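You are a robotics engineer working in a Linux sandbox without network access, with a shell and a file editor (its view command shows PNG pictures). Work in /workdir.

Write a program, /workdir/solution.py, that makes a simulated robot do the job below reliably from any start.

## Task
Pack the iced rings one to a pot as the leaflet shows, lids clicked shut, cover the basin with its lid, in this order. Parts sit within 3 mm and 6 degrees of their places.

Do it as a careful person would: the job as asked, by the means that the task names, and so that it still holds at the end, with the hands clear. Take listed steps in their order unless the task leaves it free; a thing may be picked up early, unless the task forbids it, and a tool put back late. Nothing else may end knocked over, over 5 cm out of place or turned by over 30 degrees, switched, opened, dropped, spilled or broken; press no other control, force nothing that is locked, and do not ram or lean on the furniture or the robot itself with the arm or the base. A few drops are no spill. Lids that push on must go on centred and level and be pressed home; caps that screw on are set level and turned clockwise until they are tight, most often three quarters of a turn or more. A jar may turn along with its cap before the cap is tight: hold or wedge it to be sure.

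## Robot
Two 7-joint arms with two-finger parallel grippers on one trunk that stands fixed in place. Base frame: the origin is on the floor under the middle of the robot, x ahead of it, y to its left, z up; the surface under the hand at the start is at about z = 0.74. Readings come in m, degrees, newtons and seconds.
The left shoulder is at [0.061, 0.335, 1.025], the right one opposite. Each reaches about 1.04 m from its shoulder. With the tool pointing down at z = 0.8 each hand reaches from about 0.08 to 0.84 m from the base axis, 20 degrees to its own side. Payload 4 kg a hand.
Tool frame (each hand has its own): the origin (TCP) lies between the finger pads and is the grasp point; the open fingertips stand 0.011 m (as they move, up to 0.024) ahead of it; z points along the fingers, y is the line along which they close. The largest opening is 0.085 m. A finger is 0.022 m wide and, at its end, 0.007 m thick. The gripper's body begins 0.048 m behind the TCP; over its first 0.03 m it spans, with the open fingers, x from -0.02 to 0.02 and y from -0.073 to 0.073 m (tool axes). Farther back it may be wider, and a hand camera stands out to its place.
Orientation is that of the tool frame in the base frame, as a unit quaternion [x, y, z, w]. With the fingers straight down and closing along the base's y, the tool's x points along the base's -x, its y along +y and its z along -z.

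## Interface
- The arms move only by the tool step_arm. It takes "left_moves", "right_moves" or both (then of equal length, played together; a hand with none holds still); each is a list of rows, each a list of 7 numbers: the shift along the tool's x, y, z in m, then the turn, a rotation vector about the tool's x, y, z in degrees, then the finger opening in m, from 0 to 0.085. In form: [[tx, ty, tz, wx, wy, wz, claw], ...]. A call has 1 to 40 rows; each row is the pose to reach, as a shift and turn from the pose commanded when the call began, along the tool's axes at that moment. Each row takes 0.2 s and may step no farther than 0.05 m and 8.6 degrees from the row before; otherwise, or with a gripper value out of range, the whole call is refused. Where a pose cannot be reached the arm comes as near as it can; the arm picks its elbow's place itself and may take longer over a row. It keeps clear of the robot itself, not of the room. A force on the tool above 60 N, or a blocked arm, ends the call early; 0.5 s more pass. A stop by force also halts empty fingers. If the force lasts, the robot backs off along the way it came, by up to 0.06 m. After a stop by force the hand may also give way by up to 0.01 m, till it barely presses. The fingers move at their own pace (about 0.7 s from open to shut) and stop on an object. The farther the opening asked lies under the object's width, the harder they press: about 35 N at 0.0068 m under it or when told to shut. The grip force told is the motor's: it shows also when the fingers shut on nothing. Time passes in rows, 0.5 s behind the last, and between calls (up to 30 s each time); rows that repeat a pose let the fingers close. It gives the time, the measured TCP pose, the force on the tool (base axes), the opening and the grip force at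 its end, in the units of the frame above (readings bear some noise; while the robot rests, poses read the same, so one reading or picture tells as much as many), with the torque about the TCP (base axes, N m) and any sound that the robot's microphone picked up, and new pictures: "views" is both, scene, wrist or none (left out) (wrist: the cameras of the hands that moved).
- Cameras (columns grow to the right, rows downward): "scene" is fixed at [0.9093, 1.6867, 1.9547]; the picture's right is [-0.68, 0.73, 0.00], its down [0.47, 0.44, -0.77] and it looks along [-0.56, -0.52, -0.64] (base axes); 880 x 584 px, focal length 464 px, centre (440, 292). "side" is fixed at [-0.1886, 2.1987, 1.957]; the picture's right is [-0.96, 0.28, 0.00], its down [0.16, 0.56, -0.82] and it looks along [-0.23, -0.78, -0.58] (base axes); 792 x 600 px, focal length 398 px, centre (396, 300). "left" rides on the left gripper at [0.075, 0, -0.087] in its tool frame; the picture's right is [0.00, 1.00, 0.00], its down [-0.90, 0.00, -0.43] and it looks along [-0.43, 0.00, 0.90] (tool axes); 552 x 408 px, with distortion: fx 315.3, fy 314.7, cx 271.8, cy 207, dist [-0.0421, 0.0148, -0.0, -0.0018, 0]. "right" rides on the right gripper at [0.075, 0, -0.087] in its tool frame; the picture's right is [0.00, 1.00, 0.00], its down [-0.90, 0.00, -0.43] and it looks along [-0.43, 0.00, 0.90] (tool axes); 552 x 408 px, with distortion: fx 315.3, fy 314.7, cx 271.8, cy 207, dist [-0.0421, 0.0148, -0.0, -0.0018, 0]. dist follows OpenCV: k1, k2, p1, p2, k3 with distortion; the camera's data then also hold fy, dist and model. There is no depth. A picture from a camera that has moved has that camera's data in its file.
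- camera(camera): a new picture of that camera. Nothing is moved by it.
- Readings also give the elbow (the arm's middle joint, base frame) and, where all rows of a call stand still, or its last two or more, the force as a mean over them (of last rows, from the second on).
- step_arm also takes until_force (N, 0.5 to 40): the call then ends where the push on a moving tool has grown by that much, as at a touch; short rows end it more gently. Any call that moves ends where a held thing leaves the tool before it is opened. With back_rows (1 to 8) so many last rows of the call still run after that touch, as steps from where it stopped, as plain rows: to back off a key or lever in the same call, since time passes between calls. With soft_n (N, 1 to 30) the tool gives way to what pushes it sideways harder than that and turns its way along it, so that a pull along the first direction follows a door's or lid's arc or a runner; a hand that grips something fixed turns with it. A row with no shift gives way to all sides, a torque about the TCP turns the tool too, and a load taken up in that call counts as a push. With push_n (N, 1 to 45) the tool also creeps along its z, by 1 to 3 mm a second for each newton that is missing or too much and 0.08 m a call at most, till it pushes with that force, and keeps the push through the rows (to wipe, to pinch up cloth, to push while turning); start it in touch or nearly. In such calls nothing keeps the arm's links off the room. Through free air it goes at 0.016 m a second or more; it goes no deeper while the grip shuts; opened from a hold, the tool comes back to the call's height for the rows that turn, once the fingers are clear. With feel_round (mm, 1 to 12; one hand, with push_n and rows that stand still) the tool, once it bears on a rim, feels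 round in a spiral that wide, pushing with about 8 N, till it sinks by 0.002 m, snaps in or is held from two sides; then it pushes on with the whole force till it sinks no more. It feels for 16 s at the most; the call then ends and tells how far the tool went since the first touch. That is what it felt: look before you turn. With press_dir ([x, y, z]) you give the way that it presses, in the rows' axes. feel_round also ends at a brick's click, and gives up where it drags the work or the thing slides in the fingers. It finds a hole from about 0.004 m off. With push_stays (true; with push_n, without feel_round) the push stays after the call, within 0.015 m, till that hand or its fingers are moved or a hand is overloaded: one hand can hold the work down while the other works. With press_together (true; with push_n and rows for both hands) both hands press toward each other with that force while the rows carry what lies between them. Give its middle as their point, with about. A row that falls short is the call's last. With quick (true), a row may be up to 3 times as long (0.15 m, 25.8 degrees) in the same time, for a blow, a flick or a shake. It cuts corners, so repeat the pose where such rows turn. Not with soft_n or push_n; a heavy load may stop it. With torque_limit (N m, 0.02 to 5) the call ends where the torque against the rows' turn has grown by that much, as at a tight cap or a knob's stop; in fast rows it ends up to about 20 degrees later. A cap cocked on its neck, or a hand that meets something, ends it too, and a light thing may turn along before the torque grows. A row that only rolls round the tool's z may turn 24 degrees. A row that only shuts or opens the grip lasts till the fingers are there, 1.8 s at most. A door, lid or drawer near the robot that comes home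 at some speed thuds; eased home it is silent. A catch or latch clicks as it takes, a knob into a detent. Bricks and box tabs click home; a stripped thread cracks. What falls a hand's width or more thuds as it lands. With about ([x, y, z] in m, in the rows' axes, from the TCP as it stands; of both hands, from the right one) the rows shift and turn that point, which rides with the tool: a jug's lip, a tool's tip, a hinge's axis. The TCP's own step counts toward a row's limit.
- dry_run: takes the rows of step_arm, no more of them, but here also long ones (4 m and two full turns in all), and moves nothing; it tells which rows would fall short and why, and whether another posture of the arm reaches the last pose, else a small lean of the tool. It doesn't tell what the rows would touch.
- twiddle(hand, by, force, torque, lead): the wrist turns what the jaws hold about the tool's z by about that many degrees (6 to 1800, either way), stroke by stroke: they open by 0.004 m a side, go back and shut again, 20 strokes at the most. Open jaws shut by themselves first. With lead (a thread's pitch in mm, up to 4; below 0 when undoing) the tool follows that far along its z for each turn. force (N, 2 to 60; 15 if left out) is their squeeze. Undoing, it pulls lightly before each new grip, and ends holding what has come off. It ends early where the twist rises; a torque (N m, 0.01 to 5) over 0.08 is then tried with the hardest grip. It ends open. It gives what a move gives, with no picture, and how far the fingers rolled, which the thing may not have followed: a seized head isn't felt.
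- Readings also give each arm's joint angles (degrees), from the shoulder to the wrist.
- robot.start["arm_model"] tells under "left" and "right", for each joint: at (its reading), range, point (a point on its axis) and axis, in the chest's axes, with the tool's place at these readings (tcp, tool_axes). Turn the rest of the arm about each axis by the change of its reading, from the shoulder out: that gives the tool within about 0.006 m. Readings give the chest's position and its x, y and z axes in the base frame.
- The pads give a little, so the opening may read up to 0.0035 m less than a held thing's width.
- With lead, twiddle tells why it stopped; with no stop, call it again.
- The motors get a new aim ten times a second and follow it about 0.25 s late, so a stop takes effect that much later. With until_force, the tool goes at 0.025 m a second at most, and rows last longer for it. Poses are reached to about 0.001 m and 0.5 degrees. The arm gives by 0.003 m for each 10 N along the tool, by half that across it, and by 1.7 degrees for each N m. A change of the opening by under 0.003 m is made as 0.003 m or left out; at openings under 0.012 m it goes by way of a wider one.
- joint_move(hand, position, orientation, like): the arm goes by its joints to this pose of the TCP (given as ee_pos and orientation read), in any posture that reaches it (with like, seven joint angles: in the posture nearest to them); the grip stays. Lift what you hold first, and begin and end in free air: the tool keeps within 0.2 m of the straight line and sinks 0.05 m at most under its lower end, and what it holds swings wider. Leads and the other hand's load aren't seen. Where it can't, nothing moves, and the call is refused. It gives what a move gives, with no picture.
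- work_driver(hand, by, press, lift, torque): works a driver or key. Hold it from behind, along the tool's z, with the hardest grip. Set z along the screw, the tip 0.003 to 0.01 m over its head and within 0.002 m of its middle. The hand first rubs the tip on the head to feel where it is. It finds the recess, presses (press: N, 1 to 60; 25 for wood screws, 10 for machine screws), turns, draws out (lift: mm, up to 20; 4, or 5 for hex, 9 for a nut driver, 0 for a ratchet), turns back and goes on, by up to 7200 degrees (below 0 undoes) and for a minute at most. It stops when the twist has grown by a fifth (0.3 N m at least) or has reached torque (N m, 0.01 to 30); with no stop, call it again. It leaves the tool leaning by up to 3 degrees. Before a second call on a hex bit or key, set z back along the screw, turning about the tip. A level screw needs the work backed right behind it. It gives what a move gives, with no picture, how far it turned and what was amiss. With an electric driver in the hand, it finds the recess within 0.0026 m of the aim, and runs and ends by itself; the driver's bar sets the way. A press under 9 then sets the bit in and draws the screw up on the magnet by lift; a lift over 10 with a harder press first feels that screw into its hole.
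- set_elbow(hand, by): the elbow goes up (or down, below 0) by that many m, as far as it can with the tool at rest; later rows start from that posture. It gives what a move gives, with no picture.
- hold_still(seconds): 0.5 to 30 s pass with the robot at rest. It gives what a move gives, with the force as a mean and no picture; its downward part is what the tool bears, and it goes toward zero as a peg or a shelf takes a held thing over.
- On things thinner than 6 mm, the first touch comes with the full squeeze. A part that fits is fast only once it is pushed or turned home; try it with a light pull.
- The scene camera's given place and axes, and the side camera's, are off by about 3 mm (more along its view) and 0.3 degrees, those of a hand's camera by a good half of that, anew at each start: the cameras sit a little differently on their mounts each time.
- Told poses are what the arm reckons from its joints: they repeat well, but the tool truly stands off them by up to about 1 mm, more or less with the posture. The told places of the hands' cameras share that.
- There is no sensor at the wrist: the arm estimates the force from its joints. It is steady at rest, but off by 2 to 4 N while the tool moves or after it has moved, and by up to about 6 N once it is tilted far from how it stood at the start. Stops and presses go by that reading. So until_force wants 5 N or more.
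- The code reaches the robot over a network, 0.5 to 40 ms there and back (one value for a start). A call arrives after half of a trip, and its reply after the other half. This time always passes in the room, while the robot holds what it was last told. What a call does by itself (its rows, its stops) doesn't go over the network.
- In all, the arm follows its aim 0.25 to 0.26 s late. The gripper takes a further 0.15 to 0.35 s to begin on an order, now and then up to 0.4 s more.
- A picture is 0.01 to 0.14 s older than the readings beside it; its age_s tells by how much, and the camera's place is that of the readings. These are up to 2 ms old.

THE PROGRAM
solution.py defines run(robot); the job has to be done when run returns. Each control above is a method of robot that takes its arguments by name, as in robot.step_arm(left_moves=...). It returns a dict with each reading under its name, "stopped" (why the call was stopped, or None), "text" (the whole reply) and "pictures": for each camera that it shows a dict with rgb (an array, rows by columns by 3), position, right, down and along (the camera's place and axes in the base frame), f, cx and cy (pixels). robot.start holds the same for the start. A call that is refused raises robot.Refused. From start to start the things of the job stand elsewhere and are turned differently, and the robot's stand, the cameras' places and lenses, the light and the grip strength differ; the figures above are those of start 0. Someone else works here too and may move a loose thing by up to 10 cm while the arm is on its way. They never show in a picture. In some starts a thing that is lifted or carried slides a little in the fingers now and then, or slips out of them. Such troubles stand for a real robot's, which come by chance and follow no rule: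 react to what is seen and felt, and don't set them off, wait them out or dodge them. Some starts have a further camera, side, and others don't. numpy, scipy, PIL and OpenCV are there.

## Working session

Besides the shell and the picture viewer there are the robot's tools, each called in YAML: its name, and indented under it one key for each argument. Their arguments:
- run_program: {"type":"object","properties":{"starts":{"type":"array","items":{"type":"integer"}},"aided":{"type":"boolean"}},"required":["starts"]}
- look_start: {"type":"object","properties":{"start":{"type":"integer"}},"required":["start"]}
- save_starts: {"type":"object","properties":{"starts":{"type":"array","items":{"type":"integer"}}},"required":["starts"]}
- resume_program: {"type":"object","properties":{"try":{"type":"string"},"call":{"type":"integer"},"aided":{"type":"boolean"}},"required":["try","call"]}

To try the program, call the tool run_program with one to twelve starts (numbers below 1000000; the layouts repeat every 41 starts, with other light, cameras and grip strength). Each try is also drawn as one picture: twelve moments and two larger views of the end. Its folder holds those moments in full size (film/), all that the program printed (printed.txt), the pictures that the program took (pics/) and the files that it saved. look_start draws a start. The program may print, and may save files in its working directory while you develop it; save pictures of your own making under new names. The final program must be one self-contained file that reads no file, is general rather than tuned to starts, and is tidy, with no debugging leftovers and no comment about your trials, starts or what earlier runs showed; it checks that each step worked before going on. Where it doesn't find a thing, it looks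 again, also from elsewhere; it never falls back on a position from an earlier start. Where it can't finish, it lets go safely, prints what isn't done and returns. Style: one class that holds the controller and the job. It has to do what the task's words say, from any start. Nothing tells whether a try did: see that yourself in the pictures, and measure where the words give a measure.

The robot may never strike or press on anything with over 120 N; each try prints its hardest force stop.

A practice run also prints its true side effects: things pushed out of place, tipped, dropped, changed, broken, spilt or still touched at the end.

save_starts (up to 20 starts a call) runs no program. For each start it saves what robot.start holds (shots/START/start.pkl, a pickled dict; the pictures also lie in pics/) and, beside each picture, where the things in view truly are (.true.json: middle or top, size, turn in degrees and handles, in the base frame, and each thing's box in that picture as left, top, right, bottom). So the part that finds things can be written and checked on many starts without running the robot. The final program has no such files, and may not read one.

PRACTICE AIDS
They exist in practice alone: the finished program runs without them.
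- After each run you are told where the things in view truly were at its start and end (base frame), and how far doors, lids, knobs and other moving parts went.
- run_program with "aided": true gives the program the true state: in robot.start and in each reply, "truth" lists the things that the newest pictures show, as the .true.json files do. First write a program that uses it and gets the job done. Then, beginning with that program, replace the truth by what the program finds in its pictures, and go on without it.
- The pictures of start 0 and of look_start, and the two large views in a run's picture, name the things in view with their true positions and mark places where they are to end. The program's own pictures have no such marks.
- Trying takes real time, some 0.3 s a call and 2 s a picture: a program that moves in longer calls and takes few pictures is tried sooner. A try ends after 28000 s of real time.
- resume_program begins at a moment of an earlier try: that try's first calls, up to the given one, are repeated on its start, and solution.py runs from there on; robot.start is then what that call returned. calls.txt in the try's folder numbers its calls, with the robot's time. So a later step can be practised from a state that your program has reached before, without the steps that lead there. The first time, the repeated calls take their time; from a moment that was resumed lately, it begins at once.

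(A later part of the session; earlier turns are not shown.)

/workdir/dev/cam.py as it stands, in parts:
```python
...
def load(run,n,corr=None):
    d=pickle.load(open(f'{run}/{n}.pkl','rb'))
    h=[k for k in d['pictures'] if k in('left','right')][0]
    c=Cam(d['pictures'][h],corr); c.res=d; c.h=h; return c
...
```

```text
truly, at the start (base frame, m): filling board middle [0.729, 0.087, 0.748], turned -90.0 degrees; biscuit pot middle [0.479, -0.136, 0.756], turned -94.0 degrees; iced ring middle [0.619, 0.421, 0.75], turned 172.0 degrees; biscuit pot middle [0.474, -0.222, 0.756], turned -94.0 degrees; iced ring middle [0.693, 0.516, 0.75], turned -138.0 degrees; biscuit pot middle [0.468, -0.308, 0.756], turned -94.0 degrees; iced ring middle [0.626, 0.473, 0.75], turned -88.0 degrees; biscuit pot middle [0.558, -0.141, 0.756], turned -94.0 degrees; iced ring middle [0.67, 0.361, 0.75], turned -38.0 degrees; biscuit pot middle [0.553, -0.227, 0.756], turned -94.0 degrees; iced ring middle [0.634, 0.524, 0.75], turned 12.0 degrees; biscuit pot middle [0.547, -0.313, 0.756], turned -94.0 degrees; iced ring middle [0.678, 0.413, 0.75], turned 62.0 degrees; flavour sign middle [0.773, -0.242, 0.774], turned -94.0 degrees; pot lid middle [0.637, -0.147, 0.752], turned -94.0 degrees; pot lid middle [0.631, -0.232, 0.752], turned -94.0 degrees
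truly, at the end (base frame, m): filling board middle [0.729, 0.087, 0.748], turned -90.0 degrees; biscuit pot middle [0.479, -0.136, 0.756], turned -94.0 degrees; iced ring middle [0.619, 0.421, 0.75], turned 172.0 degrees; biscuit pot middle [0.474, -0.222, 0.756], turned -94.0 degrees; iced ring middle [0.693, 0.516, 0.75], turned -138.0 degrees; biscuit pot middle [0.468, -0.308, 0.756], turned -94.0 degrees; iced ring middle [0.626, 0.473, 0.75], turned -88.0 degrees; biscuit pot middle [0.558, -0.141, 0.756], turned -94.0 degrees; iced ring middle [0.67, 0.361, 0.75], turned -38.0 degrees; biscuit pot middle [0.553, -0.227, 0.756], turned -94.0 degrees; iced ring middle [0.634, 0.524, 0.75], turned 12.0 degrees; biscuit pot middle [0.547, -0.313, 0.756], turned -94.0 degrees; iced ring middle [0.678, 0.413, 0.75], turned 62.0 degrees; flavour sign middle [0.773, -0.242, 0.774], turned -94.0 degrees; pot lid middle [0.637, -0.147, 0.752], turned -94.0 degrees; pot lid middle [0.631, -0.232, 0.752], turned -94.0 degrees
 -1]  
r t 32.6 p [ 0.5725 -0.2259  0.9692] err [-0.7 -1.4 -0.8] ang 0.17 F [-1.1, -1.7, -0.3] w 0.0853 0.0 q [ 33  19  23 106  -4  31  -9]  
r t 34.5 p [ 0.4805 -0.1354  0.843 ] err [ 0.2  0.6 -1.2] ang 0.24 F [-0.4, -3.4, 0.3] w 0.0853 0.0 q [ 55  29  29 124  -3   8 -29]  
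r t 36.5 p [ 0.5494 -0.3126  0.8445] err [1.1 0.4 0.3] ang 0.52 F [-0.3, -0.9, -0.2] w 0.0853 0.0 q [  3  28   0 121   5   6  -7]  
r t 38.4 p [ 0.6355 -0.1389  0.8286] err [ 0.5 -0.4 -0.5] ang 0.24 F [-0.1, 0.0, -0.7] w 0.0853 0.1 q [ 33  41  15  98   0  19 -24]  
r t 40.3 p [ 0.7132 -0.3111  0.8293] err [ 0.1 -0.6  0.1] ang 0.12 F [-1.8, -2.6, -0.6] w 0.0853 0.0 q [ 3 43  1 95  3 12 -5]  
r t 41.8 p [ 0.709  -0.2244  0.829 ] err [-0.2  0.1  0.2] ang 0.26 F [-1.3, -2.8, -0.5] w 0.0853 0.1 q [ 22  44  14 104  -2  -5 -13]  
r t 43.1 p [ 0.763  -0.2419  0.8798] err [ 0.   0.1 -0.2] ang 0.16 F [-1.8, -2.7, -2.7] w 0.0853 0.1 q [ 20  44  15 101  -2 -13 -12]  
r t 44.4 p [ 0.7725 -0.2423  0.8349] err [-0.5 -0.3 -0.1] ang 0.05 F [-2.2, -1.6, -0.6] w 0.0853 0.1 q [ 20  49  14 100  -2 -17 -13]  
r t 47.2 p [ 0.42   -0.2485  1.001 ] err [0.  1.5 1. ] ang 0.35 F [1.8, -1.9, 0.3] w 0.0853 0.0 q [ 41   4  28 112   0  54 -13]  
l t 49.9 p [0.6672 0.1097 0.9607] err [ 0.5 -0.4  0.1] ang 0.23 F [0.4, 0.1, -2.9] w 0.0853 0.1 q [15 32 -7 86  7 34 -4]  
l t 51.8 p [0.6696 0.1589 0.8477] err [-0.1  0.3  0.2] ang 0.13 F [-1.0, -2.2, -1.6] w 0.0853 0.0 q [-28  56 -48 100  15   6  42]  
l t 55.0 p [0.6326 0.0615 0.8667] err [ 0.1 -0.3  0.4] ang 0.15 F [1.4, 0.1, -0.6] w 0.0853 0.0 q [ 81  65  73 100 -61  26  -8]  
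l t 57.8 p [0.6485 0.1168 0.7996] err [-0.4  0.1 -0.1] ang 0.2 F [-0.7, -1.3, -2.4] w 0.0853 0.1 q [ 12  50 -11 119  -6 -41  12]  
l t 60.7 p [0.6039 0.4517 0.9607] err [0.6 0.4 0.7] ang 0.26 F [0.9, -0.5, -2.9] w 0.0853 0.0 q [-29  24 -18  99   2  32  13]  
l t 62.6 p [0.6132 0.4311 0.8999] err [-0.1 -0.2 -0.1] ang 0.25 F [1.4, 0.5, -3.8] w 0.0853 0.0 q [  3  29  11 103  11  25 -33]  
l t 64.3 p [0.6197 0.4207 0.8525] err [ 0.3 -0.3  0.2] ang 0.12 F [2.1, -1.2, -3.1] w 0.0853 0.1 q [-22  35 -15 105  13  16   0]  
l t 65.9 p [0.6779 0.4132 0.8522] err [-0.4  0.1 -0.1] ang 0.22 F [1.3, 1.7, -4.1] w 0.0853 0.1 q [ -2  40   5  94   9  23 -23]  
l t 68.8 p [0.5086 0.0871 0.9575] err [-0.4  0.1 -2.5] ang 0.29 F [1.2, 0.6, -2.1] w 0.0853 0.1 q [ 16  23 -17  98  10  45  -6]  
l t 70.7 p [0.5288 0.0869 0.8495] err [-0.2 -0.1 -0.5] ang 0.21 F [1.1, 0.4, -1.6] w 0.0853 0.0 q [ 12  41 -23  90  16  49  21]

start 36: the program ran to its end; ended at 70 s after 27 calls; force stops 0; side effects: none; picture: runs/010_start36/film.png
truly, at the start (base frame, m): filling board middle [0.78, 0.091, 0.748], turned -90.0 degrees; biscuit pot middle [0.514, -0.166, 0.756], turned -83.0 degrees; iced ring middle [0.609, 0.428, 0.75], turned 125.0 degrees; biscuit pot middle [0.524, -0.251, 0.756], turned -83.0 degrees; iced ring middle [0.729, 0.439, 0.75], turned 175.0 degrees; biscuit pot middle [0.512, -0.343, 0.756], turned 82.0 degrees; iced ring middle [0.652, 0.458, 0.75], turned -135.0 degrees; biscuit pot middle [0.592, -0.156, 0.756], turned -83.0 degrees; iced ring middle [0.602, 0.349, 0.75], turned -85.0 degrees; biscuit pot middle [0.603, -0.242, 0.756], turned -83.0 degrees; iced ring middle [0.694, 0.488, 0.75], turned -35.0 degrees; biscuit pot middle [0.603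, -0.341, 0.756], turned 129.0 degrees; iced ring middle [0.644, 0.379, 0.75], turned 15.0 degrees; flavour sign middle [0.822, -0.215, 0.774], turned -83.0 degrees; pot lid middle [0.671, -0.147, 0.752], turned -83.0 degrees; pot lid middle [0.681, -0.232, 0.752], turned -83.0 degrees
truly, at the end (base frame, m): filling board middle [0.78, 0.091, 0.748], turned -90.0 degrees; biscuit pot middle [0.514, -0.166, 0.756], turned -83.0 degrees; biscuit pot middle [0.524, -0.251, 0.756], turned -83.0 degrees; iced ring middle [0.729, 0.439, 0.75], turned 175.0 degrees; biscuit pot middle [0.512, -0.343, 0.756], turned 82.0 degrees; biscuit pot middle [0.592, -0.156, 0.756], turned -83.0 degrees; iced ring middle [0.602, 0.349, 0.75], turned -85.0 degrees; biscuit pot middle [0.603, -0.242, 0.756], turned -83.0 degrees; biscuit pot middle [0.603, -0.341, 0.756], turned 129.0 degrees; iced ring middle [0.644, 0.379, 0.75], turned 15.0 degrees; flavour sign middle [0.822, -0.215, 0.774], turned -83.0 degrees; pot lid middle [0.671, -0.147, 0.752], turned -83.0 degrees; pot lid middle [0.681, -0.232, 0.752], turned -83.0 degrees; pot lid middle [0.692, -0.318, 0.752], turned -83.0 degrees; pot lid middle [0.749, -0.137, 0.752], turned -83.0 degrees; pot lid middle [0.759, -0.223, 0.752], turned -83.0 degrees
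 0.0853 0.1 q [ 31  56   1  94   1 -22  -1]  
r t 32.6 p [ 0.6204 -0.2508  0.9699] err [ 2.4 -1.  -0.1] ang 0.42 F [-0.9, -0.1, -1.0] w 0.0853 0.1 q [19 23 13 98 -3 34 -6]  
r t 34.5 p [ 0.5146 -0.1665  0.8446] err [-0.7 -0.5  0.4] ang 0.34 F [0.4, 0.2, 1.0] w 0.0853 0.0 q [ 43  29  22 121   0   8 -26]  
r t 36.5 p [ 0.6041 -0.3415  0.8434] err [-0.2 -0.5 -0.8] ang 0.42 F [-1.3, 0.8, -0.8] w 0.0853 0.1 q [ -4  33  -3 111   5  12  -3]  
r t 38.4 p [ 0.6803 -0.1632  0.8296] err [0.5 0.6 0.5] ang 0.24 F [-1.4, 0.2, -0.2] w 0.0853 0.0 q [ 25  44  10  91   2  22 -21]  
r t 40.4 p [ 0.758  -0.3365  0.8295] err [ 0.1 -0.7  0.3] ang 0.27 F [-1.4, 0.0, -1.2] w 0.0853 0.0 q [-2 48 -2 84  4 18 -2]  
r t 41.9 p [ 0.7537 -0.2489  0.8292] err [-0.3  0.9  0.4] ang 0.35 F [-1.0, 0.8, -1.0] w 0.0853 0.1 q [ 15  47  10  96   0  -2 -11]  
r t 43.5 p [ 0.8124 -0.2155  0.8794] err [ 0.4 -0.5 -0.6] ang 0.1 F [-1.0, -0.8, -1.0] w 0.0853 0.0 q [ 22  48  17  89  -3  -5 -13]  
r t 44.8 p [ 0.8214 -0.2152  0.835 ] err [-0.6 -0.2  0. ] ang 0.1 F [-0.4, 0.6, -1.4] w 0.0853 0.1 q [ 22  54  16  88  -4  -9 -14]  
r t 47.8 p [ 0.4201 -0.2486  1.0001] err [0.1 1.4 0.1] ang 0.42 F [0.6, -0.1, -2.0] w 0.0853 0.0 q [ 38   4  25 112   0  54 -13]  
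l t 50.5 p [0.7164 0.1123 0.9607] err [-0.7 -0.1  0.1] ang 0.08 F [0.2, 0.3, 1.9] w 0.0853 0.0 q [15 38 -5 75  5 39 -3]  
l t 52.5 p [0.7195 0.1611 0.8474] err [ 0.8  0.2 -0.1] ang 0.38 F [-0.5, 0.6, 1.9] w 0.0853 0.1 q [-25  58 -46  91  10  11  46]  
l t 55.6 p [0.6838 0.0629 0.8666] err [-0.5 -0.2  0.3] ang 0.75 F [-0.2, 1.8, 2.1] w 0.0853 0.0 q [ 74  68  73  91 -58  29 -12]  
l t 58.2 p [0.6987 0.1185 0.8004] err [-0.4  0.   0.7] ang 0.52 F [0.1, 1.7, 3.7] w 0.0853 0.0 q [ 10  52 -12 110 -10 -34  16]  
l t 60.9 p [0.6049 0.4249 0.9571] err [-0.1  1.4 -2.9] ang 0.47 F [0.7, 0.4, 1.6] w 0.0853 0.1 q [-18  23  -7 101  -6  31  17]  
l t 62.7 p [0.6148 0.4034 0.8997] err [-0.2 -0.1 -0.3] ang 0.05 F [0.0, 1.5, 1.1] w 0.0853 0.2 q [ 17  31  26 104  -5  25 -23]  
l t 64.4 p [0.6099 0.428  0.853 ] err [0.5 0.  0.7] ang 0.23 F [-0.8, 1.8, 1.9] w 0.0853 0.0 q [-19  34  -8 107  -4  15  17]  
l t 66.0 p [0.6442 0.3791 0.8521] err [-0.1 -0.  -0.2] ang 0.14 F [0.3, 0.8, 2.4] w 0.0853 0.0 q [ 11  37  18 102  -8  19 -11]  
l t 68.5 p [0.56   0.0909 0.9605] err [ 0.  -0.1  0.5] ang 0.22 F [0.0, 2.6, 0.3] w 0.0853 0.1 q [24 27 -1 89 -2 49  6]  
l t 70.5 p [0.58   0.0914 0.8497] err [-0.   0.4 -0.3] ang 0.35 F [-0.9, 0.1, 1.9] w 0.0853 0.1 q [18 44 -8 80  4 53 33]
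```

```bash
cd /workdir; cat > dev/across.py <<'E'
import sys,pickle,cv2,numpy as np,glob
out,pat=sys.argv[1:3]; ims=[]
for n in sys.argv[3:]:
  for f in sorted(glob.glob(f'{pat}/{n}.pkl')):
    d=pickle.load(open(f,'rb')); p=[v for k,v in d['pictures'].items() if k in('left','right')][0]['rgb'].copy()
    cv2.putText(p,f.split('start')[1][:-4],(5,25),0,0.8,(255,0,0),2); ims.append(p)
while len(ims)%4: ims.append(ims[0]*0)
cv2.imwrite(out,np.vstack([np.hstack(ims[i:i+4]) for i in range(0,len(ims),4)])[:,:,::-1])
E
python3 dev/across.py v/a.png 'runs/010_*' r_over; python3 dev/across.py v/b.png 'runs/010_*' l_over
```

```text
(no output)
```

View /workdir/v/a.png

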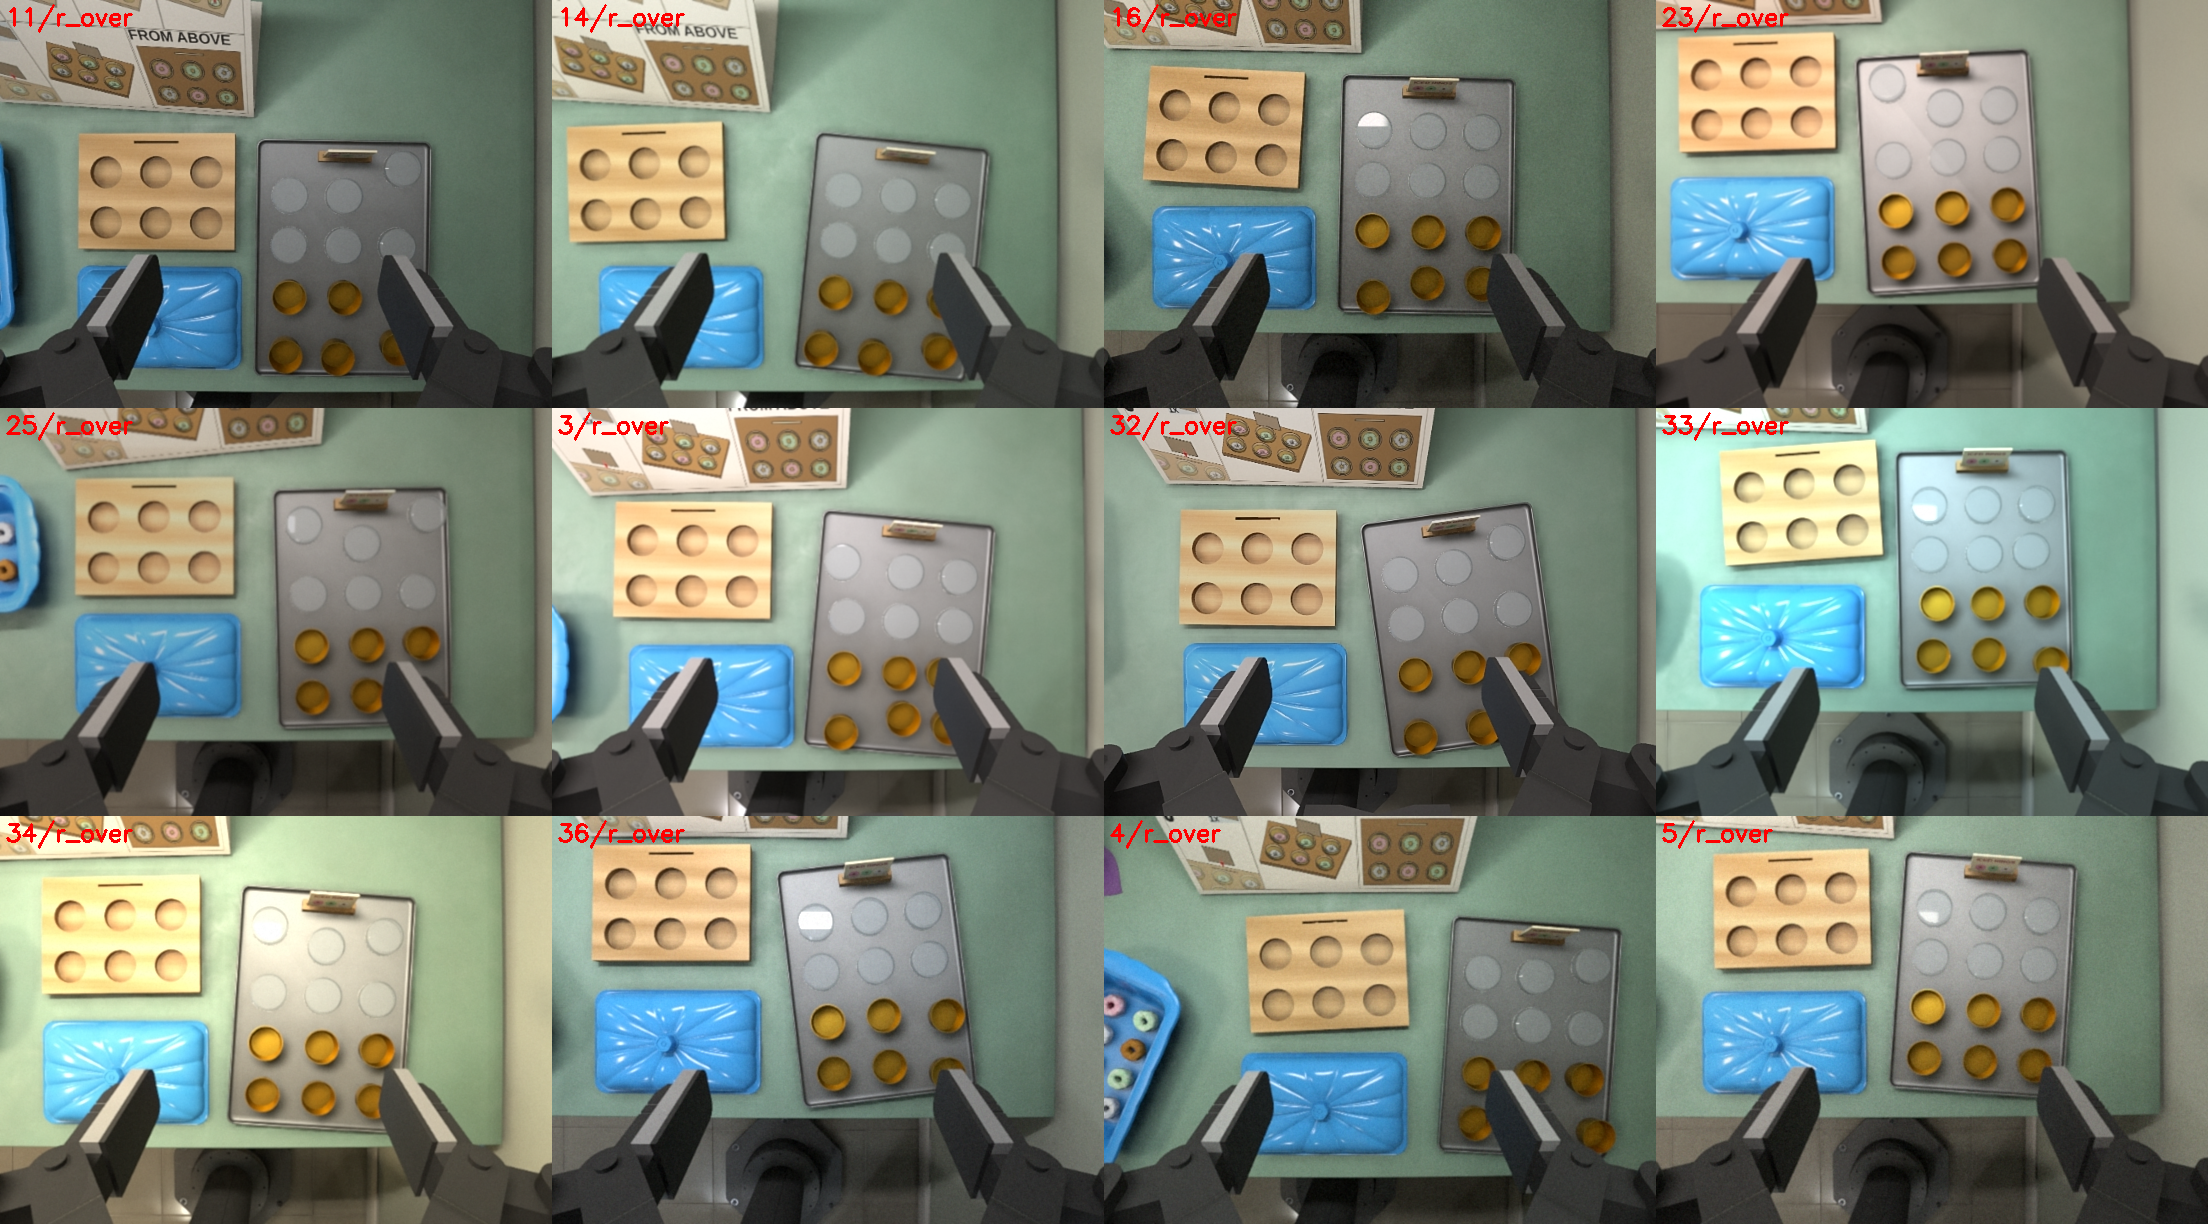

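View /workdir/v/b.png

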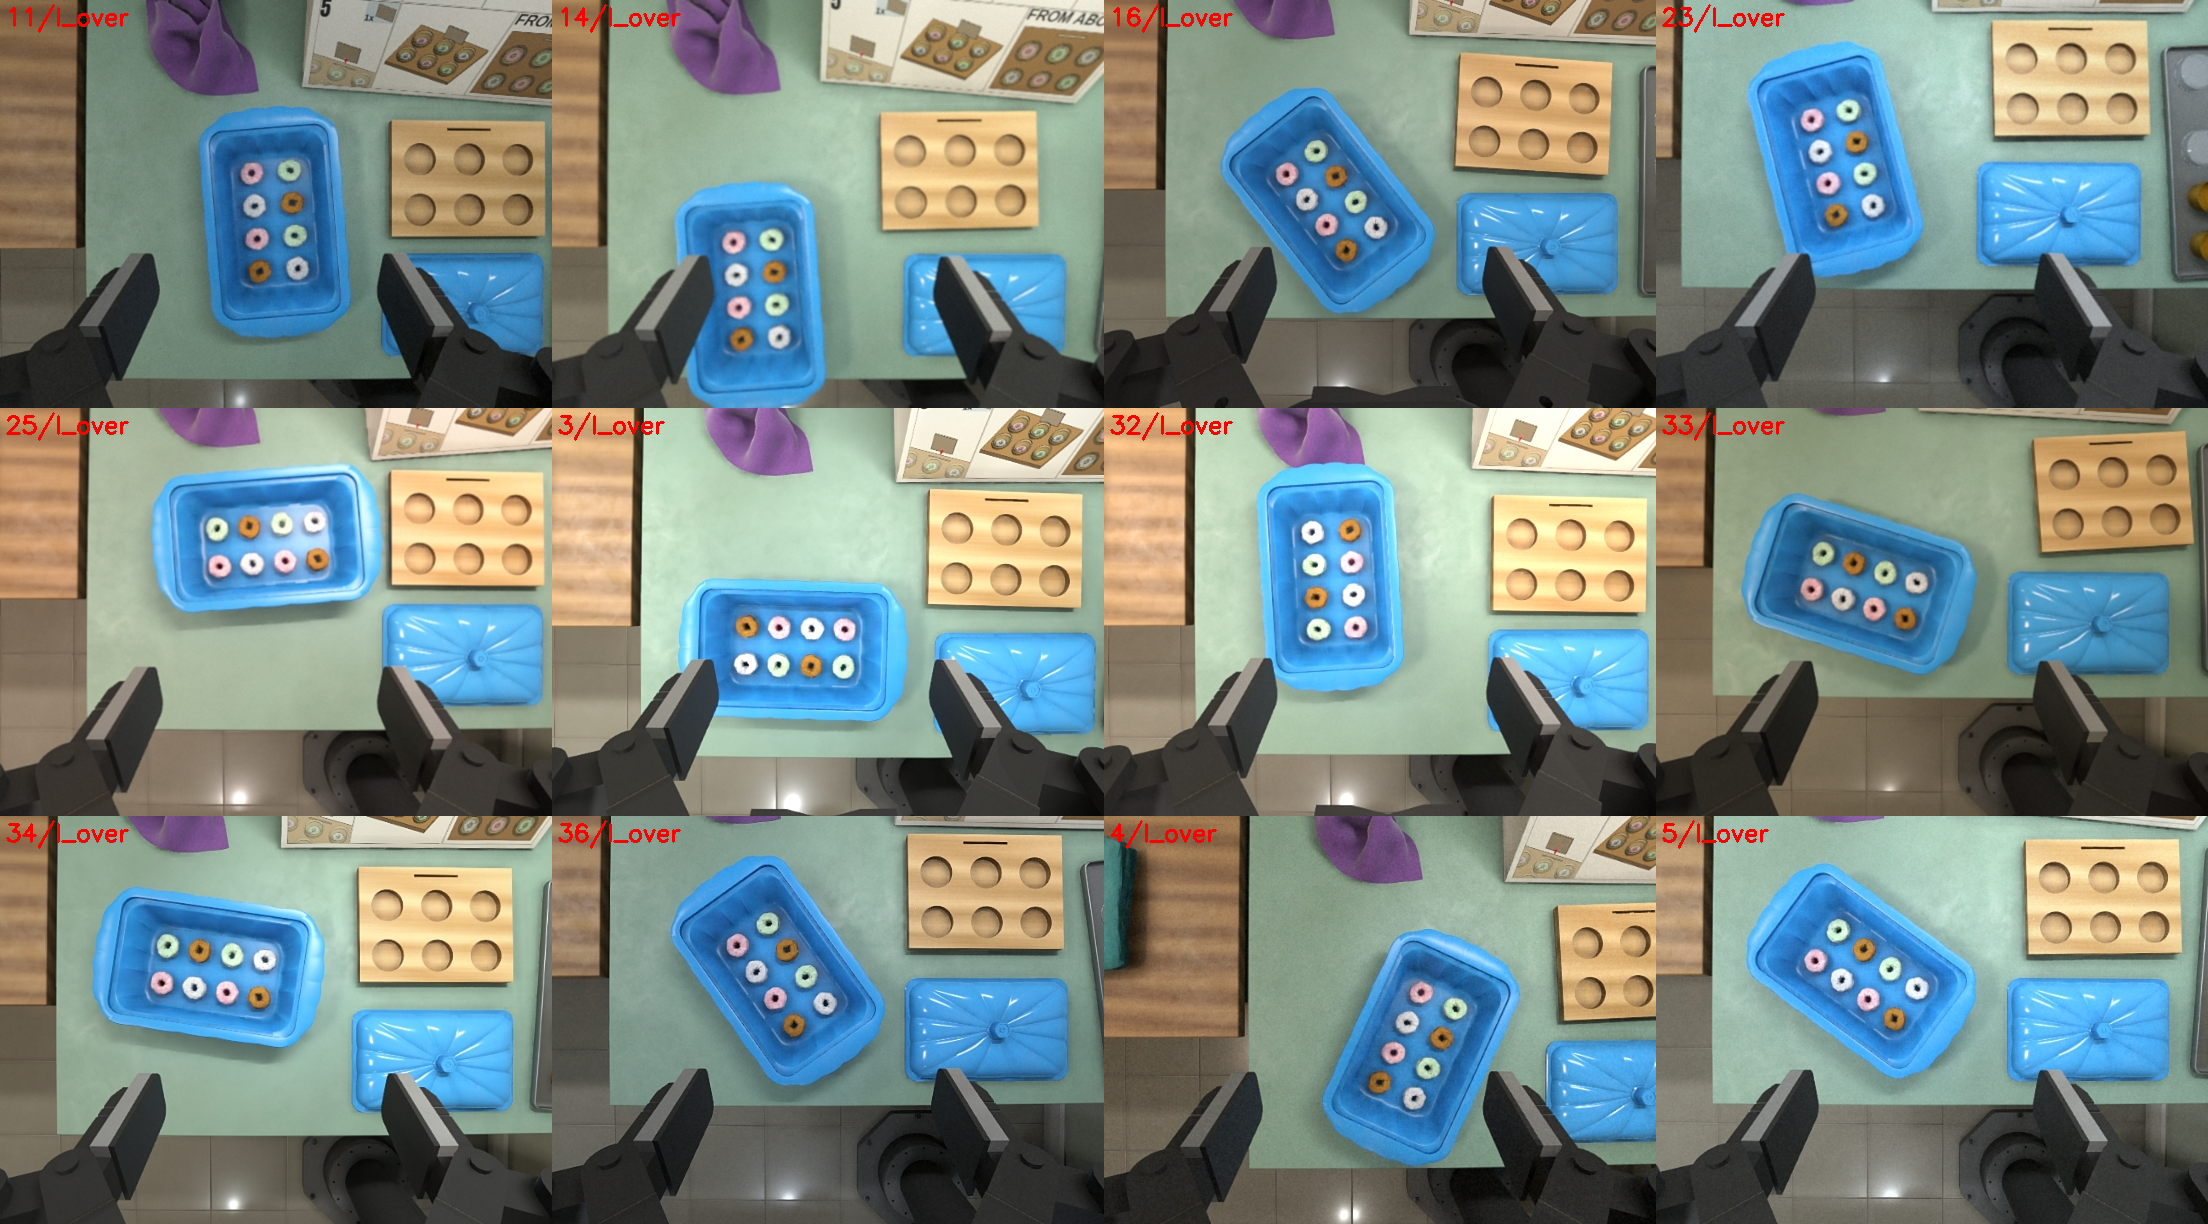

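```bash
cd /workdir; python3 dev/across.py v/a.png 'runs/010_start3[346]' r_tray r_lid0 r_lid2 r_sign1; python3 dev/across.py v/b.png 'runs/010_start[23][35]' l_basin1 l_ring0 l_cover0 l_cover1
```

```text
(no output)
```

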